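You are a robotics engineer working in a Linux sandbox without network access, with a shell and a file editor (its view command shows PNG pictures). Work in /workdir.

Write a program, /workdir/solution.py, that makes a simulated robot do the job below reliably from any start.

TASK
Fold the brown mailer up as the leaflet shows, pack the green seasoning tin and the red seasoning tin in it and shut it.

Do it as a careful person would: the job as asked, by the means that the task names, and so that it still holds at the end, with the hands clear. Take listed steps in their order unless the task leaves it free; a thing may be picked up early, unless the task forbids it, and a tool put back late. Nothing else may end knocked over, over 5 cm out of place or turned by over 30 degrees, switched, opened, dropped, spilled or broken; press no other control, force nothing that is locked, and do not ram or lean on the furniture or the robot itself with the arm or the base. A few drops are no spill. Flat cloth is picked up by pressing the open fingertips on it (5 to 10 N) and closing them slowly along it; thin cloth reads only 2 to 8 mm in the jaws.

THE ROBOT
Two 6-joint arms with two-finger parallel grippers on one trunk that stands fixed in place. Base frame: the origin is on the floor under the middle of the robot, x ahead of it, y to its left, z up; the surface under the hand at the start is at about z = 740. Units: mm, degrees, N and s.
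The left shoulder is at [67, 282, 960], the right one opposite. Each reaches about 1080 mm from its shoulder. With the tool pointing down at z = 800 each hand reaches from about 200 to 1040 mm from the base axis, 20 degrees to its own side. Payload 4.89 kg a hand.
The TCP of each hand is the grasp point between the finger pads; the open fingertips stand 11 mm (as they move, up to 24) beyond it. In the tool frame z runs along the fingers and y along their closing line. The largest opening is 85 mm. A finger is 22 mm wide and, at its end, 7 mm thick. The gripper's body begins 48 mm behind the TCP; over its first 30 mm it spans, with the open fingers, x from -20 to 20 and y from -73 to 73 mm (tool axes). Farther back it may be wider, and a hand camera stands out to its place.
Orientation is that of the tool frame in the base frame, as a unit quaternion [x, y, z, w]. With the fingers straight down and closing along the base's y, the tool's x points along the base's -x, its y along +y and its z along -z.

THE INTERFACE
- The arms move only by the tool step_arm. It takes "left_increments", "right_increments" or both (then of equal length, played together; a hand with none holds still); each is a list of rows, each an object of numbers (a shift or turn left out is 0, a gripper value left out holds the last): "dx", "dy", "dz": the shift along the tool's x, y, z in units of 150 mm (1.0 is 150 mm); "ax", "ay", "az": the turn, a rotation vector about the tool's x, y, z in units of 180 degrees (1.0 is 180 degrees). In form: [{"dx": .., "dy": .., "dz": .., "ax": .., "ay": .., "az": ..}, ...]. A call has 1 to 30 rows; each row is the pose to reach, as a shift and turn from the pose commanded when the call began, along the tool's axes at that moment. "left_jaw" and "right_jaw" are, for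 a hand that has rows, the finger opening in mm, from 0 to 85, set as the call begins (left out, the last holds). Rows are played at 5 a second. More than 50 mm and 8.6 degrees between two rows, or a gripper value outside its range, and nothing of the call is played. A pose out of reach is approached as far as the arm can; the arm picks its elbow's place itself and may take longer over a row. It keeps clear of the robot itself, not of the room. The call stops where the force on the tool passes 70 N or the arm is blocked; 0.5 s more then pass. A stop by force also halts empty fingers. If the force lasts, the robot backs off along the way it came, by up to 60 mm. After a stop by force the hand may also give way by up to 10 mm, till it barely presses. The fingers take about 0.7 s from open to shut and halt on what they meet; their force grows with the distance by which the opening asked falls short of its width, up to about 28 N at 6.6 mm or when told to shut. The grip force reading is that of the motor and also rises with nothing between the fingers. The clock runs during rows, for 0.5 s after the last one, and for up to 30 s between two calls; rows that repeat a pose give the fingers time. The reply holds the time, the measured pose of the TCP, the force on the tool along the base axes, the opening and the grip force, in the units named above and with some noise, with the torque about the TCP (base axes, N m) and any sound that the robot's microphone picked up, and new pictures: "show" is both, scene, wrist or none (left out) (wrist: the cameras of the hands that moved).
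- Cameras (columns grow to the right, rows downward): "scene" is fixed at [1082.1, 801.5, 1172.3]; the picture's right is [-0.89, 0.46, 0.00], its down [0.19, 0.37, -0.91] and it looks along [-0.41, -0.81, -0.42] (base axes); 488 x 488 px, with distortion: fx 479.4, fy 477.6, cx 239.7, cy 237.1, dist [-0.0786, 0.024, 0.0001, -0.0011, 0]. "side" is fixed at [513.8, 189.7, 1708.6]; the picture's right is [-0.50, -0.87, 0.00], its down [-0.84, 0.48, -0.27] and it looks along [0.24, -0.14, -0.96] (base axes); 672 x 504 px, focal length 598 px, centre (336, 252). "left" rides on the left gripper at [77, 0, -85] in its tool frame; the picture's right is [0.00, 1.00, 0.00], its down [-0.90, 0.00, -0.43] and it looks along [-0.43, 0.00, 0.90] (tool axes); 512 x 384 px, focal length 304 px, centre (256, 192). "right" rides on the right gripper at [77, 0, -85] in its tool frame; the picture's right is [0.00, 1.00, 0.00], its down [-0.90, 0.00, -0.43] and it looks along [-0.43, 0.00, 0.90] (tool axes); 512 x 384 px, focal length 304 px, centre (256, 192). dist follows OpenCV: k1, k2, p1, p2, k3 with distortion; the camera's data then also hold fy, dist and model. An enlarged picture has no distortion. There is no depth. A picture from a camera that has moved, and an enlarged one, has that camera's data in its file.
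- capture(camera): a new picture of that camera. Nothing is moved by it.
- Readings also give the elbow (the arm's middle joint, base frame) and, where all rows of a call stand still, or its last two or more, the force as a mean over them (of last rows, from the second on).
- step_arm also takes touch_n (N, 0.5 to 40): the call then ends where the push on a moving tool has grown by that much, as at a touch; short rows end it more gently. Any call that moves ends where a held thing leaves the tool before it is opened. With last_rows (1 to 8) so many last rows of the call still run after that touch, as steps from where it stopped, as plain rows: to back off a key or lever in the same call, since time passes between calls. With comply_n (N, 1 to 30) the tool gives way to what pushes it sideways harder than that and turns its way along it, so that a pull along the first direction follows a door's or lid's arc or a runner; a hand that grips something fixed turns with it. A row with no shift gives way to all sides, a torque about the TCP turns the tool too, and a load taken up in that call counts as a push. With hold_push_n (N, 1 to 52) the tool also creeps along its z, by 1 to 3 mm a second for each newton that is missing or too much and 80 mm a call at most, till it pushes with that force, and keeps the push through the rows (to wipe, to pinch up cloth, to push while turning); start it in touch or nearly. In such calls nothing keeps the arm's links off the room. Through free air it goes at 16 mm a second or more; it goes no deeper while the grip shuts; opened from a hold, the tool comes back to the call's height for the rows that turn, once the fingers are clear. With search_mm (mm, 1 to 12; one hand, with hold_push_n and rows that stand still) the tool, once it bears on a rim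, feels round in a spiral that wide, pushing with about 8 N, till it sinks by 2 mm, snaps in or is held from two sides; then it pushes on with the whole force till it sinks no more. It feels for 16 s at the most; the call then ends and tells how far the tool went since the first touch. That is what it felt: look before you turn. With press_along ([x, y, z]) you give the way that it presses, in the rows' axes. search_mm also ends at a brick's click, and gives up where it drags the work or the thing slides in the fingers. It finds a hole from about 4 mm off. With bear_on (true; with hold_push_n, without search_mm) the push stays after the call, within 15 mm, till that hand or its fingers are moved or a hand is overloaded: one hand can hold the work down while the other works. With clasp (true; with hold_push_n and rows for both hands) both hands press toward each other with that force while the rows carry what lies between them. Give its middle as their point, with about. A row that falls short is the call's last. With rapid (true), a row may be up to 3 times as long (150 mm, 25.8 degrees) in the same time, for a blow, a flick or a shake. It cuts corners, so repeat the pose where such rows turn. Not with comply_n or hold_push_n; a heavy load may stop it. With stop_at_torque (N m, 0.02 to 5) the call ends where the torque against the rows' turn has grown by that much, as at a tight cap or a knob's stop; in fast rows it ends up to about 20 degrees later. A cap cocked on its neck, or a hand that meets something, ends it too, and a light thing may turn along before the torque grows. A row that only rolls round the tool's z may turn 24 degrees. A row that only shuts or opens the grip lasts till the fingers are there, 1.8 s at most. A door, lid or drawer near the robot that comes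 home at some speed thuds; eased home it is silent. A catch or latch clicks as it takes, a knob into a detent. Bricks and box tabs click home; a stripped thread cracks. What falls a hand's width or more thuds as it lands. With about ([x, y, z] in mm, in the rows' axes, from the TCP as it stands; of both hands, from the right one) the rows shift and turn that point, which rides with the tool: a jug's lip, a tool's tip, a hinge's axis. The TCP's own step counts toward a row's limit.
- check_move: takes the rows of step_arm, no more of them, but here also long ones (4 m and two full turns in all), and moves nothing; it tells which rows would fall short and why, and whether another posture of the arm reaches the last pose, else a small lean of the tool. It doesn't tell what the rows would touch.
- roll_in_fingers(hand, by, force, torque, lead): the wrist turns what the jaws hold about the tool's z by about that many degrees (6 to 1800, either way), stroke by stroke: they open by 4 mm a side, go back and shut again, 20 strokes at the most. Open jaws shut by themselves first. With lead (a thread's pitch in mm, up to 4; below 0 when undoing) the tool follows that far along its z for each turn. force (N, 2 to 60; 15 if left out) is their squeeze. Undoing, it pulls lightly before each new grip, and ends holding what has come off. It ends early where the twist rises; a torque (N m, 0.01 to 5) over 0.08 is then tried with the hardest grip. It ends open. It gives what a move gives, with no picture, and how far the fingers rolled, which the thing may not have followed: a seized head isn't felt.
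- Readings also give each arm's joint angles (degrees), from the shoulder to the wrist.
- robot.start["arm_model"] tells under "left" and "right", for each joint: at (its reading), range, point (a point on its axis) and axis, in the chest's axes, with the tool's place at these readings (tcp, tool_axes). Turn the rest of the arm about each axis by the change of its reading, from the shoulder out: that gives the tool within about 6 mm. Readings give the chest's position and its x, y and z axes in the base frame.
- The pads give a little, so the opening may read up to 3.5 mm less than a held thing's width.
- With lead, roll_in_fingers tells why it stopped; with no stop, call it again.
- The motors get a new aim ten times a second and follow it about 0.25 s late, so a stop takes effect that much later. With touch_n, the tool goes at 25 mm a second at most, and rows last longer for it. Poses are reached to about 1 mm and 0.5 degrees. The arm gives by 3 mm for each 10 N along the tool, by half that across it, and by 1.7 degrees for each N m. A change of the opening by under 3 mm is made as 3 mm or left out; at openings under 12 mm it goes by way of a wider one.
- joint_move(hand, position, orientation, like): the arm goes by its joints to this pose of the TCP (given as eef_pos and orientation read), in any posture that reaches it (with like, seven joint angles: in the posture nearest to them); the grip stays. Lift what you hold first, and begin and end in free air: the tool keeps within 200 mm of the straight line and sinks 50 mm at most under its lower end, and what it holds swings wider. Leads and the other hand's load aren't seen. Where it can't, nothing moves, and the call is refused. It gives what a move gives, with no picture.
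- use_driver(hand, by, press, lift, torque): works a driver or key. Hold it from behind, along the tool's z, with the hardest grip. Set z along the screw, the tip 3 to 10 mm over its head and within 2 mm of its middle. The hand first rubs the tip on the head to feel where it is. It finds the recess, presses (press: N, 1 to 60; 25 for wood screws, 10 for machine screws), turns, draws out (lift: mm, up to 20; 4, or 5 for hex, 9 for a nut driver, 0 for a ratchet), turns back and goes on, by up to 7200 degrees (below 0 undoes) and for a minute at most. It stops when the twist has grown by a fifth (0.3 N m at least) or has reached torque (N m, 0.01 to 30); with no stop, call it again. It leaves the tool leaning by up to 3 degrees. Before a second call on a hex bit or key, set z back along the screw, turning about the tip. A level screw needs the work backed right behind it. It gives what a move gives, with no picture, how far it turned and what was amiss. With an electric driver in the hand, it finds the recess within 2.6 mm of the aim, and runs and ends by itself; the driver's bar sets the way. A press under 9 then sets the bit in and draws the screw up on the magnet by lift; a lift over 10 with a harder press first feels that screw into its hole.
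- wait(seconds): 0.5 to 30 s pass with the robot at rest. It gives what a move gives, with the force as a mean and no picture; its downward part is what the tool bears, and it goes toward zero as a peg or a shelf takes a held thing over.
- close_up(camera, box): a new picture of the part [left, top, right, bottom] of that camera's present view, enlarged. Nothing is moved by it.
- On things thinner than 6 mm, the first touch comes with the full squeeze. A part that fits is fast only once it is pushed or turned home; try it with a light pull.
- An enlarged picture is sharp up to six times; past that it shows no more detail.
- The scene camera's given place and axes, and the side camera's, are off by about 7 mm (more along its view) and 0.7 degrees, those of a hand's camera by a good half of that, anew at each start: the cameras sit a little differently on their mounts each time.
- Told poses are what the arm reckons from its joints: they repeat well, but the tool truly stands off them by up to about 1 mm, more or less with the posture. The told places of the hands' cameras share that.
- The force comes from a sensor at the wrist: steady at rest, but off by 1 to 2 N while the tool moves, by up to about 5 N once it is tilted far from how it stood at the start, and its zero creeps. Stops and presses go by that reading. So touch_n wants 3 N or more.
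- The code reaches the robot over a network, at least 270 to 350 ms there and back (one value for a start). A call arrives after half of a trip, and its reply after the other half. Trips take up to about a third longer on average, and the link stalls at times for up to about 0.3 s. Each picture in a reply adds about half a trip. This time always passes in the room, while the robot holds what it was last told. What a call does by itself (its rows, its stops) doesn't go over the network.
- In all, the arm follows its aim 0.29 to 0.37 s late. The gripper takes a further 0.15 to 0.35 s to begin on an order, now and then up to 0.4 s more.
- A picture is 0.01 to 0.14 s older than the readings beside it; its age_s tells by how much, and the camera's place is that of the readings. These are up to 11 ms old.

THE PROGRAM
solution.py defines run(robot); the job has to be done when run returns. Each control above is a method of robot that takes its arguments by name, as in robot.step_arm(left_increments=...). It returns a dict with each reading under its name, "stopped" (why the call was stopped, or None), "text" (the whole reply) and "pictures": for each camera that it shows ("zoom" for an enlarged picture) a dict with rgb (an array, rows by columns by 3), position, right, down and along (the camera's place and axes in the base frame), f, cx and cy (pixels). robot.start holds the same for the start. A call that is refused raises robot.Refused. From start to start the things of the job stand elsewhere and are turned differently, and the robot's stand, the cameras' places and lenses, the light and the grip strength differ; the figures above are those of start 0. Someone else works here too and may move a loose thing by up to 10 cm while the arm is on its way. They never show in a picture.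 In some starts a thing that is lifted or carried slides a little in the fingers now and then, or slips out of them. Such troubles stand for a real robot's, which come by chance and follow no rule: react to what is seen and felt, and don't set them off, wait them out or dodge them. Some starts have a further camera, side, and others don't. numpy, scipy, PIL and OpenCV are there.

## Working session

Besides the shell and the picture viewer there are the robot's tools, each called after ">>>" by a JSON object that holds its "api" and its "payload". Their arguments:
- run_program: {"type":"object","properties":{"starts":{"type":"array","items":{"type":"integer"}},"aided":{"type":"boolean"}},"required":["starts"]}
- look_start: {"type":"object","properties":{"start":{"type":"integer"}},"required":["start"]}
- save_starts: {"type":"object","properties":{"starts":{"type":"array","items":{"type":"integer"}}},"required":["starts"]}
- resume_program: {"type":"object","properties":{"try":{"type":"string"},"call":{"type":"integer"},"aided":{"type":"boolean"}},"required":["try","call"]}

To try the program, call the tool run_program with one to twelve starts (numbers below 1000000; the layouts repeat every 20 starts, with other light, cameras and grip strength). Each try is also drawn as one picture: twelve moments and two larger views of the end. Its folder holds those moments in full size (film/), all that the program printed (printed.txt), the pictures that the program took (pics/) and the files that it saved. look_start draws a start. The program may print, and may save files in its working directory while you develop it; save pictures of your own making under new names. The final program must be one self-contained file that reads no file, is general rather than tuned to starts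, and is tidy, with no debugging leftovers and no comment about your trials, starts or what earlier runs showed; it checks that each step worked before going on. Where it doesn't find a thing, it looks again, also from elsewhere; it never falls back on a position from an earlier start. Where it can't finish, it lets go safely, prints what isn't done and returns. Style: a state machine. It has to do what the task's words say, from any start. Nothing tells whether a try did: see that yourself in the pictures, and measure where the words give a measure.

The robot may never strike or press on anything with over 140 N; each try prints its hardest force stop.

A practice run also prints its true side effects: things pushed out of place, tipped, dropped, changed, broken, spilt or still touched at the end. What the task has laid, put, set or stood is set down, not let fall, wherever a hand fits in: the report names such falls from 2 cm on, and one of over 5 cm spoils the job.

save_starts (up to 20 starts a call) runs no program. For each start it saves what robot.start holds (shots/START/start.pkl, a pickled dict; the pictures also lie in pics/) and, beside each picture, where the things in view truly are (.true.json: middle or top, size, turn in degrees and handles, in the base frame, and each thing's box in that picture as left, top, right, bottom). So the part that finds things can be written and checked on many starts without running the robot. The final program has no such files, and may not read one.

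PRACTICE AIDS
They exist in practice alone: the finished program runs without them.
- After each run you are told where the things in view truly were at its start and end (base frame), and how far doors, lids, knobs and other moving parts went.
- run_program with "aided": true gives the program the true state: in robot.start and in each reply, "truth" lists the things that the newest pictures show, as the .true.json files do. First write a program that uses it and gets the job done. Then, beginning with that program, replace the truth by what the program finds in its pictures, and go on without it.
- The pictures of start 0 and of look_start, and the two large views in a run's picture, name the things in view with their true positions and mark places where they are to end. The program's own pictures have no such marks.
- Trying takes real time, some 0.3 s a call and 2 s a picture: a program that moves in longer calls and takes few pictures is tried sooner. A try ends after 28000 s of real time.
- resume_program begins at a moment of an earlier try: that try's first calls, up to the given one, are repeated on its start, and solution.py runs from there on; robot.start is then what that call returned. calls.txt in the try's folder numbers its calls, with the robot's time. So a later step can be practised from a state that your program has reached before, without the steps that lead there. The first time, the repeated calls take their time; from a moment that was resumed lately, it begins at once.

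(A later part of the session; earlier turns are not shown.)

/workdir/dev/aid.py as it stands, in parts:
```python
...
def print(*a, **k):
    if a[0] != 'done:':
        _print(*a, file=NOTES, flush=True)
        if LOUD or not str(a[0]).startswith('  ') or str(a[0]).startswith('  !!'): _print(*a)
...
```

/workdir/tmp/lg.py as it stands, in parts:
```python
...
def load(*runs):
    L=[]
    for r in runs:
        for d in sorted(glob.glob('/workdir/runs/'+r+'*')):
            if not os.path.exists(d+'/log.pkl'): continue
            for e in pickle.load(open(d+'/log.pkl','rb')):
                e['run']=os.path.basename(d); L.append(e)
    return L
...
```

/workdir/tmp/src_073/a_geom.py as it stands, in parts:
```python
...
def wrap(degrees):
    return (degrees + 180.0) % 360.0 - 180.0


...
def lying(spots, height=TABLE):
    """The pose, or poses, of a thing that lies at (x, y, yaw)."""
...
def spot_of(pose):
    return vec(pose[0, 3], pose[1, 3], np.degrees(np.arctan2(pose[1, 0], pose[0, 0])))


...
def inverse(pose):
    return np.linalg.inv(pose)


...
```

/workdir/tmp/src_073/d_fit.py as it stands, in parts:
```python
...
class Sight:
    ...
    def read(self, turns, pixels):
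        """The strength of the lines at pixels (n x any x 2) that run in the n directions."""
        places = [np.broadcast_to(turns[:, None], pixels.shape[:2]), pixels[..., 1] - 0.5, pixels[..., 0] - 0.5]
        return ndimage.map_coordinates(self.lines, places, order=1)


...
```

```bash
cd /workdir && cat src/e_ways.py && cat src/c_mailer.py
```

```text
# ---------------------------------------------------------------- the hands' ways, in the mailer's frame
# All are written for a hand that works on the right side while the other holds from the left.

def sided(poses, side):
    """Poses as they are (side 1) or mirrored to the left side (side -1)."""
    return np.diag([side, 1, 1, 1]) @ np.asarray(poses) @ np.diag([1, side, 1, 1])


def flank(point, push, opening=20.0, lean=0.0):
    """The fingers' flat side looks along `push`, with its lower edge at a point."""
    return tool(point, push * sin(lean) - Z * cos(lean), -push, opening, x=-11)


def underside(hinge, out, length, angle):
    """A point on the lower face of a panel that is folded up by an angle."""
    return hinge + (out * cos(angle) + Z * sin(angle)) * length + (out * sin(angle) - Z * cos(angle)) * CARD / 2


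def pusher(panel, spot, tilt, bearing):
    """Shut fingers that lean against a spot of a panel's outer face; the bearing runs from the right to the front."""
    normal, point = -panel[:3, 2], place(panel, spot)
    up = vec(cos(bearing) * sin(tilt), -sin(bearing) * sin(tilt), cos(tilt))
    pose = tool(point, -up, np.cross(np.cross(up, Z), -up))
    corners = [(x, side * y, z) for x in (-11, 11) for side in (-1, 1) for y, z in ((6.5, 24.2), (13, 12))]
    return shift(-normal * ((place(pose, corners) - point) @ normal).min()) @ pose


def astride(x, z, y=18.0, tilt=0.0, lean=36.0, opening=0.0, twist=90.0):
    """The leading fingertip is at (x, y, z); twisted by 90 degrees, the fingers close across the side wall."""
    pose = turn(X, lean) @ turn(Y, tilt) @ turn(Z, -twist) @ tool((0, 0, 0), -Z, X, opening)
    tip = place(pose, (-11 * cos(twist), opening / 2 * sin(twist), tip_reach(opening)))
    return shift(vec(x, y, z) - tip) @ pose


def slanted(x, y, tilt, camera):
    """Shut fingers that come down on the card from the left."""
    return tool((x, y, CARD), vec(sin(tilt), 0, -cos(tilt)), camera * Y, y=-6.5 * camera)


class Hold:
    """How one hand keeps the mailer in place: its pose, its opening, and how it comes and goes."""

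    def __init__(self, pose, opening, force, back, rise=10.0):
        self.pose, self.opening, self.force = pose, opening, force
        self.near = shift(rise * Z) @ pose
        self.entry = self.near @ shift(0, 0, -back)


HOLDS = {
    "floor": Hold(slanted(-45, 25, 50, 1), 0, 35, 50),
    "lid": Hold(slanted(-35, 160, 50, -1), 0, 35, 50),
    "flap": Hold(tool((-152, 0, CARD), vec(sin(55), 0, -cos(55)), Z, 70, x=-11), 70, 32, 40),
    "inside": Hold(slanted(-45, -12, 38, -1), 0, 35, 130),
    "wall": Hold(sided(astride(80, 24, opening=20), -1), 20, 35, 80, rise=0),
    "edge": Hold(tool((-94.8, -5, 66), vec(sin(28), 0, -cos(28)), -X, 50, x=-3), 50, 30, 40),
}
WALL_GRIP = sided(astride(90, 24), -1)


class Edge:
    """A free edge of the flat blank that is pushed up to start a crease."""

    def __init__(self, hinge, out, length, angle, force):
        self.hinge, self.out, self.length, self.angle, self.force = vec(*hinge, CARD / 2), out, length, angle, force

    def at(self, angle, beyond=0.0, above=0.0):
        return flank(underside(self.hinge, self.out, self.length + beyond, angle) + above * Z, -self.out)


EDGES = {"front": Edge((-35, -54), -Y, 63, 42, 16), "tuck": Edge((-20, 221.5), Y, 56, 42, 16),
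         "side": Edge((160, 0), X, 63.5, 60, 12)}


def behind(angle, radius, lean):
    """Under the lid, which takes the back wall along."""
    return flank((-30, 54 + radius * cos(angle), CARD / 2 + radius * sin(angle)), -Y, lean=lean)


def on_wall(end, angle, off=0.0):
    """Against the back wall (end 1) or the front wall (end -1) at a fold angle."""
    lean = np.clip((135 - angle) * 0.75, 0, 50) if end > 0 else np.clip((115 - angle) * 0.5, 10, 25)
    return flank(underside(vec(-30, 54 * end, CARD / 2), end * Y, 50, angle) + off * end * Y, -end * Y, lean=lean)


UNDER_LID = ([flank((-30, y, z), -Y, lean=lean) for y, z, lean in
              ((286, 22, 0), (283, 10, 20), (273, 10, 20), (270, 14, 25), (265, 20, 30))]
             + [behind(angle, 205, 30) for angle in (8, 12, 16, 20)])
LID_OVER = ([behind(angle, 200, 30) for angle in (25, 35, 45)]
            + [behind(angle, 196, np.clip(125 - angle, 0, 30)) for angle in range(55, 136, 10)])
UNDER_FRONT = [flank((-30, -y, z), Y, lean=lean) for y, z, lean in
               ((128, 20, 0), (124, 8, 15), (112, 9, 18), (107, 14, 22), (98, 22, 25), (88, 32, 25))]


def ear_way(end, wall=88.0):
    """Round an ear of the back wall (end 1) or the front wall (end -1), from bent back to well folded in."""
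    if end > 0:
        steps = ((-48, 42, -45, 17), (-25, 42, -45, 17), (5, 42, -38, 17), (30, 40, -20, 17), (60, 37, 5, 19),
                 (90, 33, 30, 23), (120, 28, 50, 27), (145, 25, 68, 29), (162, 25, 72, 29))
    else:
        steps = ((-48, 30, 80, 17), (-25, 30, 80, 17), (5, 30, 70, 17), (30, 30, 50, 17), (60, 28, 25, 19),
                 (90, 25, 0, 23), (120, 23, -15, 28), (145, 22, -20, 30), (165, 22, -22, 30))
    name = ("back ear" if end > 0 else "front ear", 1)
    way = [pusher(panel_poses({"front": wall, "back": wall, name: angle})[name],
                  (126 if angle < 70 else 123, end * (54 + height), 0), tilt, bearing)
           for angle, tilt, bearing, height in steps]
    return [shift((70, 10, 50) if end > 0 else (0, 0, 70)) @ way[0]] + way


def raised(angle):
    """Under the side flap, which goes up as a whole."""
    part = np.clip((angle - 22) / 38, 0, 1)
    return astride(86.3 + 120 * cos(angle), 120 * sin(angle) - 24, -14 * part, 18, 12 * part, 20, twist=0)


SIDE_UP = ([astride(x, 7.5, 0, 15, 0, 20, twist=0) for x in (230, 215)]
           + [raised(angle) for angle in (18, 22, 27, 33, 40, 50, 60, 70, 78)])
ROLL = [(astride(*step), step[-1]) for step in
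        ((104, 96, -12, 25, 14, 20), (80, 92, -10, 30, 16, 20), (66, 90, -8, 30, 18, 60), (43, 80, -4, 30, 20, 60),
         (40, 68, 0, 22, 25, 60), (46, 52, 8, 12, 31, 50), (58, 37, 18, 3, 38, 37), (67, 27, 26, 0, 44, 28))]
SQUEEZE = astride(91, 27, 26, lean=44)
BOXED = {"front": 90, "back": 90,
         **{(name, side): 90 for name in ("front ear", "back ear", "outer", "top", "inner") for side in (-1, 1)}}
SHUT = {**BOXED, "lid": 90, "tuck": 90, ("wing", 1): 90, ("wing", -1): 90}


def wing_way(lid):
    """Round a wing of the standing lid."""
    steps = ((-25, 45, -28), (0, 45, -25), (30, 45, -8), (60, 45, 12), (90, 42, 35), (120, 40, 52), (150, 40, 62),
             (178, 40, 68))
    way = [pusher(panel_poses({**BOXED, "lid": lid, ("wing", 1): angle})["wing", 1], (115.3, 167, 0), tilt, bearing)
           for angle, tilt, bearing in steps]
    return [shift(55, 0, 10) @ way[0]] + way


def on_tuck(lid, tuck, opening=3.0):
    """The fingers have the tuck flap between them."""
    panel = panel_poses({**BOXED, "lid": lid, "tuck": tuck})["tuck"]
    return panel @ tool((20, 243.5, CARD / 2), vec(-sin(25), -cos(25), 0), vec(cos(25), -sin(25), 0), opening)


TUCK_OVER = ((-15, 50), (-30, 80), (-40, 105), (-45, 120))


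def on_lid(lid, back, lean, opening):
    """The rear fingertip is on the lid, `back` from the tuck flap's crease."""
    point = place(panel_poses({**BOXED, "lid": lid})["lid"], (20, 221.5 - back, 0))
    return tool(point - vec(0, cos(lean), sin(lean)) * opening / 2, vec(0, sin(lean), -cos(lean)), X, opening)


LID_DOWN = ((-24, 18, -20, 85), (0, 20, -15, 85), (20, 22, -15, 85), (40, 22, -15, 85))
TUCK_IN = ((40, 22, -15, 44), (44, 24, 0, 44), (46, 30, 12, 44), (48, 38, 18, 44), (55, 39, 22, 44), (61, 40, 27, 44),
           (68, 40, 29, 44), (68, 34, 18, 44))
LID_HOME = ((68, 30, 15, 70), (75, 22, 0, 70), (82, 22, 0, 70), (87, 22, 0, 70), (90, 22, 0, 70), (92, 22, 0, 70))
SLOT = 37.0
TIN_GRIP = tool((0, 3, 5 + 11 * sin(15)), vec(0, sin(15), -cos(15)), -Y, TIN[0])


def tin_rest(x, above=0.0, y=5.5):
    """Where a tin is set down: tilted, so that the hand stays clear of the side wall."""
    tilt = 14 * x / SLOT
    return shift(x, y, CARD + above + TIN[0] / 2 * abs(sin(tilt))) @ turn(Y, -tilt)


TIN_IN = [shift(0, -70, 90), shift(0, -10, 80), shift(0, 0, 70), shift(0, 1, 30)]
TIN_LOAD = np.c_[place(inverse(TIN_GRIP), [(x, y, 12) for x in (-15, 15) for y in (-34, 0, 34)]), [17] * 6]
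TIN_OUTLINE = np.c_[rounded(*TIN[:2], 12), np.zeros(16)]
FLOOR_PRESS = tool((0, -8, CARD), -Z, -Y, 80)
LEANING_PRESS = tool((0, -2, CARD), vec(0, sin(22), -cos(22)), -Y, 80, x=11)
BOARD_PRESS = tool((0, 0, BOARD[2]), -Z, -Y, 70)
HALF_TURN = turn(Z, 180)


# ---------------------------------------------------------------- the things

CARD = 3.0
TIN = vec(54, 94, 18)
LABEL = (40, 78)
BOARD = vec(120, 190, 7)
TABLE_DEPTH = 770.0


def mirrored(half):
    """A symmetric outline from its right half."""
    return half + [(-x, y) for x, y in reversed(half)]


def rounded(width, length, radius):
    """The outline of a rectangle with round corners."""
    return [(np.sign(cos(a + 45)) * (width / 2 - radius) + radius * cos(a + b),
             np.sign(sin(a + 45)) * (length / 2 - radius) + radius * sin(a + b))
            for a in (0, 90, 180, 270) for b in (0, 30, 60, 90)]


def blank_panels():
    """name: (parent, a point on the crease, the way out from it, outline), as the blank lies flat.

    The mailer's frame has x to the right, y towards the lid and its origin on the table under the floor's middle.
    Side 1 is the right one and side -1 the left one.
    """
    panels = {
        "floor": (None, (0, 0), Y, mirrored([(93.3, -54), (93.3, 54)])),
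        "front": ("floor", (0, -54), -Y, mirrored([(0.1, -107), (7, -110), (10, -117), (90, -117), (90, -54)])),
        "back": ("floor", (0, 54), Y, mirrored([(90, 54), (90, 117)])),
        "lid": ("back", (0, 117), Y, mirrored([(82.3, 117), (82.3, 221.5)])),
        "tuck": ("lid", (0, 221.5), Y, mirrored([(77, 221.5), (77, 257.5), (74.3, 267.5), (67, 274.8), (57, 277.5)])),
    }
    ear = [(90, 57), (135, 57), (139.5, 61), (139.5, 98.5), (115, 113), (90, 115)]
    inner = [(163.2, 51.3), (223.5, 48.5), (223.5, 38), (226, 37), (226, 20), (223.5, 19)]
    wing = [(82.3, 118.5), (94.3, 122), (104.3, 128.3), (114.3, 137), (124.3, 149), (135.4, 162), (135.4, 195),
            (82.3, 213.5)]
    for side in (-1, 1):
        for name, parent, crease, outline in (
                ("front ear", "front", 90, [(x, -y) for x, y in ear]),
                ("back ear", "back", 90, ear),
                ("outer", "floor", 93.3, [(93.3, 55.5), (156.3, 55.5), (156.3, -55.5), (93.3, -55.5)]),
                ("top", ("outer", side), 156.3, [(156.3, 51.3), (163.2, 51.3), (163.2, -51.3), (156.3, -51.3)]),
                ("inner", ("top", side), 163.2, inner + [(x, -y) for x, y in reversed(inner)]),
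                ("wing", "lid", 82.3, wing)):
            panels[name, side] = (parent, (side * crease, 0), side * X, [(side * x, y) for x, y in outline])
    return panels


PANELS = blank_panels()


def panel_poses(folds):
    """Where each panel has gone from its flat place, for these fold angles."""
    poses = {}
    for name, (parent, crease, out, _) in PANELS.items():
        fold = turn(np.cross(out, Z), folds.get(name, 0.0), (*crease, CARD / 2))
        poses[name] = poses[parent] @ fold if parent else np.eye(4)
    return poses


def panel_blocks(pose, folds):
    """The mailer as obstacles."""
    return [block(pose @ panel, (*np.min(PANELS[name][3], 0), 0), (*np.max(PANELS[name][3], 0), CARD))
            for name, panel in panel_poses(folds).items()]


def inland(table, points):
    """How far points lie inside the table's edges.

    The table's frame has its origin at the front right corner, x along the front edge and y towards the wall.
    """
    local = place(inverse(table), points)
    return np.minimum(np.minimum(-local[..., 0], local[..., 1]), TABLE_DEPTH - local[..., 1])


def room_blocks(table, leaflet):
    """The wall, its shelf and the leaflet as obstacles."""
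    return [block(table, (-2000, TABLE_DEPTH, -700), (800, TABLE_DEPTH + 300, 1500)),
            block(table, (-2000, TABLE_DEPTH - 260, 530), (100, TABLE_DEPTH, 1000)),
            block(leaflet @ turn(X, -27), (-210, 0, 0), (210, 20, 297)),
            block(leaflet, (-210, 50, 0), (210, 195, 110))]
```

```bash
cd /workdir && cat src/b_arm.py
```

```text
# ---------------------------------------------------------------- arms and hands

TRUNK = block(np.eye(4), (-150, -560, 0), (150, 560, 920))
NO_LOAD = np.zeros((0, 4))


def tip_reach(opening):
    """How far the fingertips stand beyond the TCP at this opening."""
    return 24.2 - 57.0 * (0.9949 - np.sqrt(1 - (opening / 114.0 - 0.101) ** 2))


def tool(point, along, camera, opening=0.0, x=0.0, y=0.0):
    """The TCP pose that puts the spot (x, y) of the fingertips' plane at a point.

    The fingers run in the direction `along`, and the hand's camera lies on the side of `camera`.
    """
    along = unit(along)
    closing = unit(np.cross(along, camera))
    pose = np.eye(4)
    pose[:3, :3] = np.column_stack([np.cross(closing, along), closing, along])
    pose[:3, 3] = np.asarray(point, float) - pose[:3, :3] @ vec(x, y, tip_reach(opening))
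    return pose


def hand_balls(opening):
    """Balls (x, y, z, radius) that make up a hand, in its tool frame."""
    tip, half = tip_reach(opening), opening / 2
    pairs = [(0, half + 4, tip - 11, 12), (0, half + 7, tip - 30, 13), (0, half + 21, tip - 51, 15),
             (0, half / 2 + 6, tip - 60, 20), (0, 46 + opening / 7, -60, 18), (0, 16, -74, 28),
             (-40, 10, -99, 24), (80, 10, -96, 25)]
    singles = [(52, 0, -108, 16), (0, 0, -120, 45), (0, 0, -165, 45), (0, 0, -205, 45)]
    return np.array([(x, side * y, z, r) for x, y, z, r in pairs for side in (-1, 1)] + singles, float)


class Arm:
    """Kinematics of one arm in its elbow-up posture."""

    LINK_BALLS = [(0, 0.0, 70), (0, 0.25, 57), (0, 0.5, 57), (0, 0.7, 57), (0, 0.89, 80), (1, 0.23, 74), (2, 0.0, 62),
                  (2, 0.25, 55), (2, 0.5, 55), (2, 0.75, 50), (3, 0.0, 60), (4, 0.0, 60), (4, 1.0, 60)]

    def __init__(self, start, hand):
        model = start["arm_model"][hand]
        points = np.array(model["point"]) + start["chest position"]
        normal = vec(*model["axis"][1])
        self.side = 1.0 if hand == "left" else -1.0
        self.base = points[0]
        self.limits = np.delete(np.array(model["range"]), 2, axis=0)
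        in_plane = points - np.outer((points - self.base) @ normal, normal)
        self.upper = np.linalg.norm(in_plane[3] - in_plane[1])
        self.fore = np.linalg.norm(in_plane[4] - in_plane[3])
        self.offset = (points[6] - self.base) @ normal
        tcp = vec(*model["tcp"]) + start["chest position"]
        along = np.cross(normal, model["axis"][5]) * self.side
        self.length = (tcp - points[5]) @ along
        self.wrist = (tcp - points[5]) @ vec(*model["axis"][5]) * self.side

    def solve(self, poses):
        """Joint angles (n x 6) for TCP poses, and the room left to the arm's limits (about mm)."""
        poses = np.asarray(poses).reshape(-1, 4, 4)
        along, x_axis = poses[:, :3, 2], poses[:, :3, 0]
        centre = poses[:, :3, 3] - self.length * along - self.base
        radius = np.maximum(np.hypot(centre[:, 0], centre[:, 1]), abs(self.offset) + 1e-6)
        heading = np.arctan2(centre[:, 1], centre[:, 0]) - np.arcsin(self.offset / radius)
        out = np.stack([np.cos(heading), np.sin(heading), 0 * heading], 1)
        normal = np.cross(Z, out)
        link = np.cross(along, normal)
        link /= np.linalg.norm(link, axis=1, keepdims=True) + 1e-9
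        wrist = centre - self.wrist * link
        r, h = (wrist * out).sum(1), wrist[:, 2]
        span = np.hypot(r, h)
        bend = np.arccos(np.clip((span ** 2 - self.upper ** 2 - self.fore ** 2) / (2 * self.upper * self.fore), -1, 1))
        lean = np.arctan2(r, h) - np.arctan2(self.fore * np.sin(bend), self.upper + self.fore * np.cos(bend))
        pitch = np.arctan2(link[:, 2], (link * out).sum(1))
        swing = np.arccos(np.clip(-self.side * (along * normal).sum(1), -1, 1))
        roll = self.side * np.arctan2((np.cross(link, x_axis) * along).sum(1), -(link * x_axis).sum(1))
        joints = np.degrees(np.stack([-self.side * heading, lean, bend, lean + bend + pitch, swing, roll], 1))
        slack = np.minimum(joints - self.limits[:, 0], self.limits[:, 1] - joints)
        slack[:, 2] = self.limits[2, 1] - joints[:, 2]
        slack[:, 4] = 75.0 - abs(joints[:, 4] - 90.0)
        near = np.minimum(radius - 260.0, centre[:, 0] - 150.0)
        return joints, np.min([2.5 * slack.min(1), self.upper + self.fore - span, near], axis=0)

    def frames(self, joints):
        """TCP poses (n x 4 x 4) and the ends of the links (n x 6 x 3) for joint angles."""
        heading, lean, bend, pitch, swing, roll = np.asarray(joints).reshape(-1, 6).T[:, :, None]
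        out = cos(heading) * X - self.side * sin(heading) * Y
        normal = np.cross(Z, out)
        elbow = self.upper * (sin(lean) * out + cos(lean) * Z)
        fore = elbow + self.fore * (sin(lean + bend) * out + cos(lean + bend) * Z)
        link = cos(pitch - lean - bend) * out + sin(pitch - lean - bend) * Z
        aside = self.offset * normal
        centre = fore + aside + self.wrist * link
        along = sin(swing) * np.cross(normal, link) - self.side * cos(swing) * normal
        x_axis = self.side * sin(roll) * np.cross(along, link) - cos(roll) * link
        poses = np.zeros((len(out), 4, 4)) + np.eye(4)
        poses[:, :3] = np.stack([x_axis, np.cross(along, x_axis), along, self.base + centre + self.length * along], 2)
        return poses, np.stack([1.35 * aside, elbow + 1.35 * aside, elbow, fore, fore + aside, centre], 1) + self.base

    def balls(self, joints, hand):
        """Centres (n x k x 3) and radii (k) of the balls of the hand and then of the arm."""
        poses, ends = self.frames(joints)
        links = np.stack([ends[:, k] * (1 - part) + ends[:, k + 1] * part for k, part, _ in self.LINK_BALLS], 1)
        return np.concatenate([place(poses, hand[:, :3]), links], 1), np.r_[hand[:, 3], [b[2] for b in self.LINK_BALLS]]


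def apart(centres, radii, others, their_radii):
    """The clearance between two sets of balls, for each of the first set's n places."""
    squares = (centres ** 2).sum(-1)[..., None] + (others ** 2).sum(-1)[..., None, :]
    squares = squares - 2 * centres @ np.swapaxes(others, -1, -2)
    return (np.sqrt(np.maximum(squares, 0)) - radii[:, None] - their_radii).min((-1, -2))


class Rig:
    """The two hands: their moves, their readings and their cameras."""

    MARGIN = 28.0

    def __init__(self, robot):
        self.robot = robot
        self.readings = dict(robot.start)
        self.arms = {hand: Arm(robot.start, hand) for hand in HANDS}
        self.aim = {hand: self.pose(hand) for hand in HANDS}
        self.resting = {hand: tool((340, 540 * self.arms[hand].side, 1120), -Z, -X, 85) for hand in HANDS}
        self.load = {hand: NO_LOAD for hand in HANDS}
        self.random = np.random.default_rng(0)
        self.busy = set()
        self.clicks = 0

    def call(self, control, **arguments):
        try:
            reply = getattr(self.robot, control)(**arguments)
        except self.robot.Refused as refusal:
            raise Trouble(f"the robot refused a move ({refusal})")
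        self.readings.update(reply)
        self.clicks += sum(line.count("click") for line in reply["text"].splitlines() if line.startswith("heard"))
        return reply

    def pose(self, hand):
        pose = shift(self.readings[hand + "_eef_pos"])
        pose[:3, :3] = Rotation.from_quat(self.readings[hand + "_orientation"]).as_matrix()
        return pose

    def force(self, hand):
        return vec(*self.readings[hand + "_contact_force"])

    def opening(self, hand):
        return float(np.clip(self.readings[hand + "_grip_width"], 0, 85))

    def joints(self, hand):
        return np.delete(self.readings[hand + "_joint angles"], 2)

    def balls(self, hand):
        """The balls of an arm as it stands."""
        centres, radii = self.arms[hand].balls(self.joints(hand), hand_balls(self.opening(hand)))
        return centres[0], radii

    def wait(self, seconds):
        self.call("wait", seconds=seconds)

    def move(self, hand, poses, step=40.0, angle=8.0, jaw=None, **options):
        """Lead the TCP through poses. Returns why it stopped short, or None."""
        rows = []
        for pose in np.asarray(poses).reshape(-1, 4, 4):
            rows += between(rows[-1] if rows else self.aim[hand], pose, step, angle)
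        if jaw is not None:
            options[hand + "_jaw"] = float(jaw)
        for _ in range(len(rows) // 30 + 6):
            part, increments = rows[:30], []
            for change in inverse(self.aim[hand]) @ np.array(part):
                amounts = np.r_[change[:3, 3] / 150, Rotation.from_matrix(change[:3, :3]).as_rotvec() / np.pi]
                increments.append(dict(zip(("dx", "dy", "dz", "ax", "ay", "az"), amounts.tolist())))
            reply = self.call("step_arm", **{hand + "_increments": increments}, **options)
            stop = reply["stopped"] or ("out of reach" if "out of reach" in reply["text"] else None)
            self.aim[hand] = self.pose(hand) if stop or "hold_push_n" in options else part[-1]
            if stop and "left the tool" in stop:
                if len(self.load[hand]):
                    self.load[hand] = NO_LOAD
                    return stop
                rows = rows[int(np.argmin([sum(gap(self.aim[hand], row)) for row in part])):]
                rows = between(self.aim[hand], rows[0], step, angle) + rows[1:]
                continue
            rows = rows[30:]
            if stop or not rows:
                return stop
        return stop

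    def go(self, hand, poses, **options):
        """A move that has to arrive."""
        stop = self.move(hand, poses, **options)
        if stop:
            raise (NoWay if stop == "out of reach" else Trouble)(f"the {hand} hand was stopped: {stop}")

    def ease(self, hand, poses, force=12.0):
        """A slow move that has to arrive without meeting anything."""
        self.go(hand, poses, step=10, touch_n=force)

    def go_by(self, hand, offset, **options):
        self.go(hand, shift(offset) @ self.aim[hand], **options)

    def jaw(self, hand, opening, rows=5):
        self.move(hand, [self.aim[hand]] * rows, jaw=opening)

    def touch(self, hand, depth, force=3.5):
        """Feel downward. Tells whether something was met."""
        return self.move(hand, shift(-depth * Z) @ self.aim[hand], step=1.5, touch_n=force) is not None

    def push(self, hand, poses, force, direction, **options):
        """Lead the TCP through poses while it keeps pushing in a direction."""
        along = (self.aim[hand][:3, :3].T @ direction).tolist()
        return self.move(hand, poses, hold_push_n=force, press_along=along, **options)

    def bear(self, hand, force):
        """Press down, and keep pressing while the other hand works."""
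        for _ in range(3):
            self.push(hand, [self.aim[hand]] * 8, force, -Z, bear_on=True)
            if self.force(hand)[2] > 0.7 * force:
                return
        raise Trouble(f"the {hand} hand finds nothing to press on")

    def unload(self, hand):
        """Take a downward push off, and find out where the freed hand is aimed."""
        for _ in range(6):
            if self.force(hand)[2] < 4:
                break
            self.move(hand, [shift(np.clip(self.force(hand)[2] / 3, 2, 10) * Z) @ self.aim[hand]] * 2)
        self.aim[hand] = self.pose(hand)

    def clearance(self, hand, joints, opening, blocks, others=None):
        """How far the arm keeps from the table, the blocks and the other arm at these joint angles."""
        shape = np.vstack([hand_balls(opening), self.load[hand]])
        centres, radii = self.arms[hand].balls(joints, shape)
        free = np.minimum(distance(centres, blocks), centres[..., 2] - TABLE) - radii
        trunk = distance(centres[:, :len(shape)], [TRUNK]) - shape[:, 3]
        others = self.balls(other(hand)) if others is None else others
        return np.min([free.min(1), trunk.min(1), apart(centres, radii, *others) - 15], axis=0)

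    def balls_at(self, hand, poses):
        """The balls of an arm at all of these poses together."""
        centres, radii = self.arms[hand].balls(self.arms[hand].solve(poses)[0], hand_balls(50))
        return centres.reshape(-1, 3), np.tile(radii, len(centres))

    @contextlib.contextmanager
    def staying(self, hand):
        """A hand stays where it is while the other one moves."""
        self.busy.add(hand)
        try:
            yield
        finally:
            self.busy.discard(hand)

    def rest(self, hand, blocks):
        """Take an arm out of the other one's way, unless it is busy."""
        if hand not in self.busy:
            self.fly(hand, self.resting[hand], blocks)

    def detours(self, hand, ends, count=800):
        """Ways (n x 4 sets of joint angles) between two poses by two stops, the shortest first."""
        arm = self.arms[hand]
        joints = arm.solve(ends)[0]
        amount = self.random.uniform(0, 1, (count, 1, 1)) ** 0.7
        amount[0] = 0
        rising = self.random.choice((1.0, 1.0, 0.1), (count, 2, 1))
        aside = self.random.normal(0, 1, (count, 2, 3)) * (170, 170, 50) * (1 - 0.6 * rising)
        away = (self.random.uniform(0, 380, (count, 2, 1)) * Z
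                - self.random.uniform(-30, 130, (count, 2, 1)) * ends[:, :3, 2])
        stops = np.tile(ends, (count, 1, 1, 1))
        stops[..., :3, 3] += amount * (aside + rising * away)
        middle, room = arm.solve(stops)
        ways = np.concatenate([np.tile(joints[0], (count, 1, 1)), middle.reshape(-1, 2, 6),
                               np.tile(joints[1], (count, 1, 1))], 1)
        ways = ways[(room.reshape(-1, 2).min(1) > 5) | (amount.ravel() == 0)]
        return ways[np.argsort(np.linalg.norm(np.diff(ways, axis=1)[..., :3], axis=2).sum(1))]

    def route(self, hand, goal, opening, blocks):
        """A short way to a pose that keeps clear, and by how much it fails to (0 or less)."""
        arm, ends = self.arms[hand], np.array([self.aim[hand], goal])
        joints, room = arm.solve(ends)
        if room[1] < 0:
            raise NoWay(f"a pose is out of the {hand} arm's reach")
        given, parts = self.clearance(hand, joints, opening, blocks), np.linspace(0, 1, 15)[1:, None]
        ways, best = self.detours(hand, ends), (-np.inf, None)
        for ways in np.array_split(ways, len(ways) // 16 + 1) + [None] * 40:
            if ways is None:
                ways = np.tile(best[1], (16, 1, 1))
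                ways[:, 1:3] += self.random.normal(0, 1, (16, 2, 6)) * self.random.uniform(1, 16, (16, 2, 1))
                poses = arm.frames(ways[:, 1:3])[0]
                again, room = arm.solve(poses)
                sound = (room > 5) & (abs(again - ways[:, 1:3].reshape(-1, 6)).max(1) < 1)
                ways = np.vstack([ways[sound.reshape(-1, 2).all(1)], [best[1]]])
            dense = (ways[:, :-1, None] * (1 - parts) + ways[:, 1:, None] * parts).reshape(-1, 6)
            off = np.linalg.norm(arm.frames(dense)[0][:, None, :3, 3] - ends[:, :3, 3], axis=2)
            wanted = np.minimum(self.MARGIN, (given - 2 + 0.25 * off).min(1))
            spare = (self.clearance(hand, dense, opening, blocks) - wanted).reshape(len(ways), -1).min(1)
            if spare.max() >= 0:
                return ways[np.argmax(spare >= 0)], 0.0
            best = max(best, (spare.max(), ways[spare.argmax()]), key=lambda entry: entry[0])
        return best[::-1]

    def transfer(self, hand, goal, blocks, **options):
        """Go to a pose near the work, which the other arm leaves first."""
        self.rest(other(hand), blocks)
        self.fly(hand, goal, blocks, **options)

    def fly(self, hand, goal, blocks, jaw=None, step=45.0):
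        """Go to a pose through free air."""
        if sum(gap(goal, self.aim[hand])) < 2 and jaw is None:
            return
        way, spare = self.route(hand, goal, max(self.opening(hand), jaw or 0), blocks)
        if spare < -15:
            raise NoWay(f"the {hand} hand finds no clear way")
        poses = []
        for a, b in zip(way[:-1], way[1:]):
            count = int(np.ceil(max(abs(b - a)[:3].max() / 4, abs(b - a).max() / 6)))
            poses += list(self.arms[hand].frames(np.linspace(a, b, count + 1))[0][1:])
        self.go(hand, poses[:-1] + [goal, goal], step=step, jaw=jaw)
        if gap(self.pose(hand), goal)[0] > 1.0:
            self.aim[hand] = self.pose(hand)
            self.go(hand, [goal, goal])
```

```bash
cd /workdir && ls runs | tail -20 && cat tmp/lg.py && cat dev/aid.py && cat mk.py
```

```text
072_start32
072_start34
072_start36
072_start37
072_start38
072_start39
073_start20
073_start24
073_start25
073_start27
073_start30
073_start31
073_start32
073_start34
073_start36
073_start37
073_start38
073_start39
074_start27
075_start27
import pickle,glob,sys,os
import numpy as np, cv2
_s=''.join(open(f).read() for f in sorted(glob.glob('/workdir/src/*.py')))
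exec(compile(_s,'src','exec'),globals())
np.set_printoptions(precision=1, suppress=True, linewidth=200)
def load(*runs):
    L=[]
    for r in runs:
        for d in sorted(glob.glob('/workdir/runs/'+r+'*')):
            if not os.path.exists(d+'/log.pkl'): continue
            for e in pickle.load(open(d+'/log.pkl','rb')):
                e['run']=os.path.basename(d); L.append(e)
    return L
def rgb(e): return cv2.imdecode(e['pic']['rgb'],cv2.IMREAD_COLOR)
def pic(e):
    p=Picture(e['hand'],dict(e['pic'],rgb=rgb(e)),e['pose'],e['balls']); p.balance(e['grey']); return p
def sheet(ims,cols,path='/workdir/tmp/m.png',scale=1.0):
    ims=[cv2.resize(i,None,fx=scale,fy=scale,interpolation=cv2.INTER_AREA) for i in ims]
    while len(ims)%cols: ims.append(np.zeros_like(ims[0]))
    cv2.imwrite(path,np.vstack([np.hstack(ims[k:k+cols]) for k in range(0,len(ims),cols)])[...,::-1])
def label(im,t): im=im.copy(); cv2.putText(im,t,(4,22),0,0.8,(255,255,0),2); return im
def one(run):
    L=pickle.load(open(sorted(glob.glob('/workdir/runs/'+run+'*'))[0]+'/log.pkl','rb'))
    for e in L: e['run']=run
    return L
def bare_eyes():
    class R: pass
    st=pickle.load(open('/workdir/shots/0/start.pkl','rb')); r=R(); r.start=st; return Eyes(Rig(r))
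def epic(eyes,e):
    p=pic(e); p.camera=p.told@nudge(eyes.fixes[HANDS.index(e['hand'])]); return p
def overlay(fit,values,k=0,zoom=1):
    s=fit.sights[k]; im=cv2.resize(np.clip(s.picture.rgb*(150/np.percentile(s.picture.rgb,80)),0,255).astype(np.uint8),None,fx=zoom,fy=zoom,interpolation=cv2.INTER_CUBIC)
    part,flat,px,n,w=fit.outline(s,values,fit.figure.parts(values[18:])); f=s.read(s.turns(n),px[:,None])[:,0]; op=s.picture.sample(s.picture.open,px)>0.99
    for p,a,o in zip(px,f,op):
        if abs(p).max()<2000: cv2.circle(im,tuple(int(v) for v in (p*zoom-0.5)*8),8,(0,255,0) if a>0.4 else (255,0,0) if o else (90,90,255),-1,cv2.LINE_AA,3)
    return im
def sh(folds): return ' '.join('%s=%.0f' % (n[:2] if isinstance(n, str) else ''.join(w[0] for w in n[0].split()) + '+-'[n[1] < 0], v) for n, v in folds.items())
_q=Fit.quality
def _quality(self,values,least):
    Eyes.last=self,values; return _q(self,values,least)
Fit.quality=_quality

# ================= dev: truth eyes and logging
import pickle, time, os
np.set_printoptions(precision=1, suppress=True, linewidth=200)
TRUTH, LOG, CALLS, T0 = {}, [], [0], time.time()
FULL = {n: 'brown mailer ' + ({'front': 'front wall', 'back': 'back wall', 'lid': 'lid', 'tuck': 'tuck flap'}.get(n) or ('left ', 'right ')[n[1] > 0] + {'outer': 'outer wall', 'top': 'wall top', 'inner': 'inner wall', 'wing': 'lid wing'}.get(n[0], n[0])) for n in PANELS if n != 'floor'}
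def absorb(reply):
    if 'truth' in reply:
        TRUTH['fresh'] = reply['truth']
        for t in reply['truth']: TRUTH[t['name']] = t
def true_box(): t = TRUTH['brown mailer']; return lying((*t['centre'][:2], t['yaw']))
def true_folds(): return {n: TRUTH[f]['now'] for n, f in FULL.items() if f in TRUTH}
def short(folds): return ' '.join('%s=%.0f' % (n[:2] if isinstance(n, str) else ''.join(w[0] for w in n[0].split()) + '+-'[n[1] < 0], v) for n, v in folds.items() if abs(v) > 1.5)
_call = Rig.call
def call(self, control, **a):
    r = _call(self, control, **a); CALLS[0] += 1; absorb(r)
    if 'heard' in r['text']: print('   ', CALLS[0], [l for l in r['text'].splitlines() if l.startswith('heard')])
    if r.get('stopped') and 'touch_n' not in a and ('left the tool' not in r['stopped'] or any(len(v) for v in self.load.values())) or 'out of reach' in r['text']: print('  !!', CALLS[0], (r.get('stopped') or 'out of reach')[:70])
    return r
Rig.call = call
_capture = Eyes.capture
def capture(self, hand):
    p = _capture(self, hand)
    p.entry = dict(call=CALLS[0], hand=hand, pic=self.rig.readings['pictures'][hand], pose=p.tcp, balls=[self.rig.balls(h) for h in HANDS], grey=self.grey[hand], truth=TRUTH.get('fresh'), what='survey')
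    LOG.append(p.entry); return p
Eyes.capture = capture
def dump(job):
    for e in LOG:
        if e['pic']['rgb'].ndim == 3: e['pic'] = dict(e['pic'], rgb=cv2.imencode('.png', e['pic']['rgb'])[1].ravel())
    pickle.dump(LOG, open('log.pkl', 'wb'))
def peek(rig):
    try: rig.call('capture', camera='side')
    except Trouble: rig.call('capture', camera='scene')
if RESUME: Eyes.__init__ = lambda self, rig: self.__dict__.update(rig=rig, figure=MailerFigure())
KEEP = ('table', 'box', 'board', 'home', 'parking', 'stations', 'folds', 'locked', 'tins', 'slots', 'holding', 'held', 'carried', 'outcomes', 'firm', 'stage')
SAVED, TOLD = {}, {}
_print = print
def print(*a, **k):
    if a[0] != 'done:':
        _print(*a, file=NOTES, flush=True)
        if LOUD or not str(a[0]).startswith('  ') or str(a[0]).startswith('  !!'): _print(*a)
NOTES = open('notes.txt', 'w') if __name__ != 'builtins' else None
def run(robot):
    global RESUME, LAST
    absorb(robot.start); first = 0
    if RESUME:
        RESUME = min(RESUME, key=lambda r: sum(np.linalg.norm(pickle.loads(r)[1]['aim'][h][:3, 3] - robot.start[h + '_eef_pos']) for h in HANDS) + abs(pickle.loads(r)[1].get('clock', robot.start['clock']) - robot.start['clock'])); LAST = min(LAST, pickle.loads(RESUME)[1]['last'])
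    if RESUME and 'arm_model' not in robot.start: robot.start['arm_model'] = pickle.loads(RESUME)[1]['arm_model']
    job = Job(robot)
    if RESUME:
        first, d = pickle.loads(RESUME)
        for k in KEEP: setattr(job, k, d.get(k))
        job.eyes.__dict__.update(d['eyes']); job.planner = Planner(job.rig, job.table, d['leaflet']); job.planner.leaflet = d['leaflet']; job.planner.margins = d.get('margins', {}); job.rig.aim = d['aim']; CALLS[0] = d['calls']; TRUTH.update(d['truth'])
        if job.holding: job.rig.busy.add(job.holding[1])
    def wrapped(k, action):
        def go():
            if k: SAVED[CALLS[0]] = pickle.dumps((k, dict({n: getattr(job, n) for n in KEEP}, eyes={n: v for n, v in job.eyes.__dict__.items() if n not in ('rig', 'figure') and not callable(v)}, leaflet=job.planner.leaflet, aim=job.rig.aim, calls=CALLS[0], truth=TRUTH, clock=job.rig.readings['clock'])))
            start = CALLS[0]
            try: action()
            finally:
                if k == 0 and job.stations:
                    print('  park', job.parking, ' '.join('%s%s%s%d' % ('' if i and (v[0] == list(job.stations.values())[::-1][i - 1][0]).all() else '(%d,%d,%d)' % tuple(v[0]), v[1][0], '+-'[v[2] < 0], v[3]) for i, v in enumerate(list(job.stations.values())[::-1])))
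                if job.box is not None: print('  #%d %ds' % (CALLS[0], time.time() - T0), '%d,%d,%d' % tuple(spot_of(job.box)), short({n: v for n, v in job.folds.items() if abs(v - TOLD.get(n, 0)) > 2.5})); TOLD.update(job.folds)
                pickle.dump(SAVED, open('saved.pkl', 'wb'))
        return go
    job.states = [(n, wrapped(k, a)) for k, (n, a) in enumerate(job.states)][first:LAST]
    job.TRIES = TRIES
    if LAST < 99 or TRIES < 4: job.give_up = lambda state: print('NOT DONE'); job.clear_hands = lambda: None
    try: job.run()
    except Exception:
        import traceback; print('  ' + traceback.format_exc()); print('CRASH', traceback.format_exc().splitlines()[-1][:90])
    finally: dump(job)
_planner = Planner.__init__
def planner(self, arms, table, leaflet): _planner(self, arms, table, leaflet); self.leaflet = leaflet
Planner.__init__ = planner

def watch(name):
    inner = getattr(Eyes, name)
    def outer(self, picture, *a):
        r = inner(self, picture, *a)
        try: tell(self, picture, a, r)
        except Exception as error: print('    log error', repr(error))
        return r
    def tell(self, picture, a, r):
        picture, *earlier = picture if isinstance(picture, list) else [picture]
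        e = picture.entry
        e.setdefault('seen', []).append(dict(name=name, earlier=[p.entry['call'] for p in earlier], args=pickle.loads(pickle.dumps(a)), result=r, fixes=self.fixes.copy(), doubt=self.doubt.copy())); e['what'] = name
        fresh = {t['name']: t for t in e['truth'] or []}; note = ''
        if name == 'mailer':
            note = ' prior off %.0f ' % offset(a[0], r[0]) * int(offset(a[0], r[0]) > 7) + ' '.join('%s(%s)' % (short({n: v}) or short({n: 9})[:-1] + '0', '%.0f' % fresh[FULL[n]]['now'] if FULL[n] in fresh else '') for n, v in r[2].items())
            if 'brown mailer' in fresh:
                d = spot_of(inverse(true_box()) @ r[0]); e['err'] = d
                if np.linalg.norm(d * (1, 1, 1.5)) > 4.5: note += ' ERR %s' % d
        elif name == 'held_tin':
            D = TIN_GRIP @ inverse(r[0]); note = str(np.r_[D[:3, 3], Rotation.from_matrix(D[:3, :3]).as_rotvec(degrees=True)])
        else:
            c = [np.linalg.norm(t['centre'][:2] - r[0][:2, 3]) for t in e['truth'] or [] if t['name'] == ('prep board' if name == 'board' else 'seasoning tin')]
            if c and min(c) > 8: note = 'ERR %.0f' % min(c)
        if note or r[1] < 1: print('    %d %s q%.2f' % (e['call'], name + '2' * len(earlier), r[1]), note)
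    setattr(Eyes, name, outer)
for _name in ('mailer', 'board', 'tin', 'held_tin'): watch(_name)
#!/usr/bin/env python3
"""mk.py final | mk.py [truth] [last=N] [tries=N] [resume=RUN:CALL[:NSTATES],...] [extra dev files]"""
import sys,glob,pickle
a=sys.argv[1:]; o=dict(x.split('=') for x in a if '=' in x)
s=''.join(open(f).read() for f in sorted(glob.glob('/workdir/src/*.py')))
if 'final' not in a:
    r=None
    if 'resume' in o:
        r=[]
        for one in o['resume'].split(','):
            run,c,*last=one.split(':'); S=pickle.load(open(sorted(glob.glob('/workdir/runs/'+run+'*'))[0]+'/saved.pkl','rb')); k,d=pickle.loads(S[int(c)])
            d['last']=k+int(last[0]) if last else 99; r.append(pickle.dumps((k,d)))
    s+='\nRESUME=%r\nLAST=%s\nTRIES=%s\nLOUD=%s\n'%(r,o.get('last',99),o.get('tries',4),o.get('loud',int('resume' in o)))+open('/workdir/dev/aid.py').read()
    if 'truth' in a: s+=open('/workdir/dev/truth_eyes.py').read()
    for f in a:
        if '=' not in f and f!='truth': s+=open('/workdir/dev/'+f+'.py').read()
open('/workdir/solution.py','w').write(s); exec(compile(s,'solution.py','exec'),{}); print(len(s.splitlines()),'lines')
```

```bash
cd /workdir && cat src/g_look.py
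```

```text
# ---------------------------------------------------------------- looking

class Eyes:
    """Takes pictures with the hands' cameras and finds the things in them."""

    def __init__(self, rig):
        self.rig = rig
        self.mounts, self.grey = {}, {}
        self.figure = MailerFigure()
        self.fixes, self.doubt = np.zeros((2, 6)), np.tile(np.repeat((4.0, 0.45), 3), 2)
        for hand in HANDS:
            picture = Picture(hand, rig.readings["pictures"][hand], rig.pose(hand), [])
            self.mounts[hand] = inverse(picture.tcp) @ picture.told
            self.grey[hand] = np.zeros(3)
            self.lens = picture.f, picture.centre

    def capture(self, hand):
        data = self.rig.call("capture", camera=hand)["pictures"][hand]
        picture = Picture(hand, data, self.rig.pose(hand), [self.rig.balls(arm) for arm in HANDS])
        picture.balance(self.grey[hand])
        picture.camera = picture.told @ nudge(self.fixes[HANDS.index(hand)])
        return picture

    def survey(self, views, blocks):
        """Pictures from high up, in directions (heading towards the hand's own side, tilt)."""
        pictures = []
        for hand in HANDS:
            self.rig.go_by(hand, max(1120 - self.rig.aim[hand][2, 3], 2) * Z)
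        for hand in HANDS:
            side, own = self.rig.arms[hand].side, []
            for heading, tilt in views:
                ahead = vec(cos(heading), side * sin(heading), 0)
                pose = tool(vec(440, 310 * side, 1250) + 60 * ahead, ahead * sin(tilt) - Z * cos(tilt), -ahead, 85)
                self.rig.fly(hand, pose, blocks, jaw=85)
                own.append(self.capture(hand))
            cast = neutral(own)
            self.grey[hand] = self.grey[hand] + cast
            for picture in own:
                picture.balance(cast)
            pictures += own
        return pictures

    def viewpoint(self, hand, points, wish, blocks, others, tried):
        """A new pose from which a camera sees most of some points, best from the direction `wish`, and its merit."""
        rig, mount = self.rig, self.mounts[hand]
        middle, poses = (points.min(0) + points.max(0) + points.mean(0)) / 3, []
        tilts = (-75, -60, -45, -28, -12, 0, 11, 22)
        for bearing, tilt, far in itertools.product(range(0, 360, 20), tilts, (250, 320, 390, 460)):
            aside = vec(cos(bearing), sin(bearing), 0)
            pose = tool((0, 0, 0), -aside * sin(tilt) - Z * cos(tilt), aside)
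            poses.append(shift(middle - place(pose @ mount, far * unit((0, -0.17, 1)))) @ pose)
        poses = np.array(poses)
        joints, room = rig.arms[hand].solve(poses)
        good = (room > 12) & (rig.clearance(hand, joints, rig.opening(hand), blocks, others) > 30)
        if not good.any():
            return None, -np.inf
        poses, joints = poses[good], joints[good]
        cameras = poses @ mount
        local = place(inverse(cameras), points)
        pixels = local[..., :2] / np.maximum(local[..., 2:], 1) * self.lens[0]
        seen = (abs(pixels) < self.lens[1] - 22).all(2)
        own = hand_balls(rig.opening(hand))[:12]
        for centres, radii in ((place(inverse(mount), own[:, :3])[None], own[:, 3]),
                               (place(inverse(cameras), others[0]), others[1])):
            rays = local / np.linalg.norm(local, axis=2, keepdims=True)
            ahead = rays @ np.swapaxes(centres, 1, 2)
            seen &= ~((ahead > 0) & ((centres ** 2).sum(2)[:, None] - ahead ** 2 < radii ** 2)).any(2)
        away = cameras[:, :3, 3] - middle
        far = np.linalg.norm(away, axis=1)
        merit = (1.4 * seen.mean(1) - 0.5 * np.linalg.norm(away / far[:, None] - unit(wish), axis=1) - far / 900
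                 - abs(joints - rig.joints(hand)).max(1) / 1200)
        for eye in tried:
            merit -= 0.5 * np.exp(-(np.linalg.norm(cameras[:, :3, 3] - eye, axis=1) / 110) ** 2)
        return poses[merit.argmax()], merit.max()

    def look(self, hands, points, wish, blocks, tried, coming=None):
        """Take a picture of some points with the hand that gets the best view.

        `tried` collects the camera's places, and `coming` holds the other arm's balls on the way that it's to take.
        """
        rig, views = self.rig, []
        for hand in hands:
            idle = other(hand)
            others = coming or rig.balls_at(idle, rig.aim[idle] if idle in rig.busy else rig.resting[idle])
            views.append((*self.viewpoint(hand, points, wish, blocks, others, tried), hand))
        pose, _, hand = max(views, key=lambda view: view[1])
        if pose is None:
            raise NoWay("no hand gets a view of the work")
        tried.append((pose @ self.mounts[hand])[:3, 3])
        rig.transfer(hand, pose, blocks)
        return self.capture(hand)

    def layout(self):
        """The table, the leaflet, the blank and the board. More pictures are taken until all are found."""
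        pictures, blocks, missing = [], [], None
        for views in (((60, 15), (0, 22), (-55, 10)), ((-100, 0), (-25, 18), (30, 20), (100, 0))):
            pictures += self.survey(views, blocks)
            corner, sure = seek_table(Chart(pictures, TABLE, (650, 100), 900, 8))
            table = lying(corner)
            chart = Chart(pictures, TABLE + CARD, (650, 100), 950, 5, table)
            (leaflet, clear), (blank, plain) = seek_leaflet(chart, table), seek_blank(chart)
            board, white = seek_board(Chart(pictures, TABLE + BOARD[2], (650, 100), 750, 5, table))
            scores = {"table": sure / 0.85, "leaflet": clear / 1.3, "blank": plain / 0.58, "board": white / 0.6}
            missing = [name for name, score in scores.items() if score < 1]
            if not missing:
                return table, lying(leaflet), blank, board
        raise Trouble("not found: " + ", ".join(missing))

    def mailer_fit(self, pictures, box, folds, loose=(), firm=()):
        names = self.figure.NAMES[1:]
        spreads = [15 if name in loose else 0.4 if name in firm or name not in folds else 2.5 for name in names]
        images = [np.log(cv2.GaussianBlur(picture.rgb, (0, 0), 0.7) + 20) for picture in pictures]
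        return Fit([Sight(picture, image, 0.004) for picture, image in zip(pictures, images)], self.figure, box,
                   [folds.get(name, 0.0) for name in names], np.r_[8, 8, 0, 0, 0, 3, self.doubt, spreads])

    def calibrate(self, pictures, box):
        """Find how the cameras sit on their mounts from pictures of the flat blank. Returns the blank's pose."""
        fit = self.mailer_fit(pictures, box, {})
        fit.spreads[18:] = 0
        values = fit.settle(fit.expected, (6, 5, 4, 3, 2, 1.5, 1.2, 1.2))
        if fit.quality(values, 800) < 0.5:
            raise Trouble("the pictures of the blank do not agree")
        self.fixes += values[6:18].reshape(2, 6)
        self.doubt = np.tile(np.repeat((0.6, 0.08), 3), 2)
        return fit.pose(values)

    def mailer(self, pictures, box, folds, outcomes, firm, doubt):
        """The mailer's pose, how plainly it is seen (1 is enough), and the folds that the outcomes leave open."""
        names = self.figure.NAMES[1:]
        loose = [name for name in names if any(name in outcome for outcome in outcomes)]
        joints = np.array([[{**folds, **outcome}.get(name, 0.0) for name in names] for outcome in outcomes or [{}]])
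        fit = self.mailer_fit(pictures, box, folds, loose, firm)
        values = max((fit.settle(fit.locate(angles, doubt), (3, 2, 2)) for angles in joints), key=fit.merit)
        for index in map(names.index, loose):
            angles = np.arange(joints[:, index].min() - 24, joints[:, index].max() + 25, 2)
            values = fit.sweep(values, 18 + index, angles)
        values = fit.settle(values, (2, 1.5, 1.2, 1.2))
        found = {name: values[18 + names.index(name)] for name in loose}
        return fit.pose(values), fit.quality(values, 100 * len(pictures)) / 0.56, found

    def board(self, picture, pose, doubt):
        """The board's pose, and how plainly it is seen."""
        fit = Fit([Sight(picture, brown(picture.colours), 0.04)], Slab(BOARD, 15), pose, [],
                  np.r_[8, 8, 0, 0, 0, 4, self.doubt])
        values = fit.settle(fit.locate([], doubt), (2, 1.5, 1.2))
        return fit.pose(values), fit.quality(values, 50) / 0.56

    def tin_fit(self, picture, colour, pose, spreads):
        picture.open = framed(np.ones_like(picture.open))
        sight = Sight(picture, tinted(colour)(picture.colours), 0.03)
        return Fit([sight], Slab(TIN, 12, LABEL), pose, [], np.r_[spreads, self.doubt])

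    def tin(self, picture, colour, pose, doubt):
        """The pose of a tin that lies at about the height of a pose, and how plainly it is seen."""
        spot, score = seek_tin(Chart([picture], pose[2, 3] + TIN[2], pose[:3, 3], 200 + 60 * doubt, 2), colour)
        fit = self.tin_fit(picture, colour, lying(alike(spot, spot_of(pose)), pose[2, 3]), (5, 5, 0, 0, 0, 4))
        values = fit.settle(fit.expected, (5, 4, 3, 2, 1.5, 1.2))
        return fit.pose(values), min(score / 0.4, fit.quality(values, 60) / 0.4)

    def held_tin(self, picture, colour):
        """The TCP's pose in the frame of the tin that it holds, which may have slid between the fingers."""
        fit = self.tin_fit(picture, colour, picture.tcp @ inverse(TIN_GRIP), (1, 8, 6, 12, 1, 1.5))
        slips = itertools.product(range(-18, 19, 6), (-8, 0), range(-24, 25, 12))
        values = max((fit.settle(np.r_[0, y, z, pitch, np.zeros(14)], (6, 4, 3, 2)) for y, z, pitch in slips),
                     key=fit.merit)
        values = fit.settle(values, (2, 1.5, 1.5))
        return inverse(fit.pose(values)) @ picture.tcp, fit.quality(values, 60) / 0.4
```

```bash
cd /workdir && cat > tmp/u6.py <<'EOF'
import sys; exec(open('/workdir/tmp/lg.py').read())
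for d in sorted(glob.glob('/workdir/runs/'+sys.argv[1]+'_*')):
    if not os.path.exists(d+'/log.pkl'): continue
    L=pickle.load(open(d+'/log.pkl','rb')); out=[]
    for e in L:
        if e['what']!='tin' or not e['truth']: continue
        T={t['name']:t for t in e['truth']}
        if 'brown mailer' not in T: continue
        box=lying((*T['brown mailer']['centre'][:2],T['brown mailer']['yaw']))
        s=e['seen'][-1]; est=spot_of(inverse(box)@s['result'][0])
        if abs(est[:2]).max()>80: continue
        tr=[spot_of(inverse(box)@lying((*t['centre'][:2],t['yaw']))) for t in e['truth'] if t['name']=='seasoning tin']
        tr=min(tr,key=lambda v:np.linalg.norm(v[:2]-est[:2])) if tr else None
        out.append('%s est%s true%s'%(s['args'][0][0],est[:2],None if tr is None else np.r_[tr[:2],wrap(2*tr[2])/2]))
    if out: print(d[-7:],' | '.join(out))
EOF
OMP_NUM_THREADS=1 python3 tmp/u6.py 073
```

```text
start20 g est[35.9  3.4] true[ 34.7   1.4 -90. ] | r est[-33.4   6. ] true[-34.    3.9  89. ]
start24 g est[38.4  4.9] true[38.3  4.  90. ] | r est[-33.9   5.1] true[-33.3   4.5  90. ]
start27 g est[39.1  6.5] true[ 39.   4. -89.] | r est[-34.5   6.3] true[-34.   3. -90.]
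start36 g est[35.1  1.9] true[ 36.1   0.7 -90. ] | r est[-37.    0.8] true[-36.1   0.7  88. ] | r est[-35.9   0.2] true[-36.1   0.7  88. ]
start37 g est[36.1  3.9] true[ 35.3   3.4 -89. ] | r est[-37.8   5.2] true[-38.2   4.7  89. ]
start39 g est[32.8  5.7] true[33.9  4.9 89. ] | r est[-37.9   5.4] true[-36.5   4.7  89. ]
```

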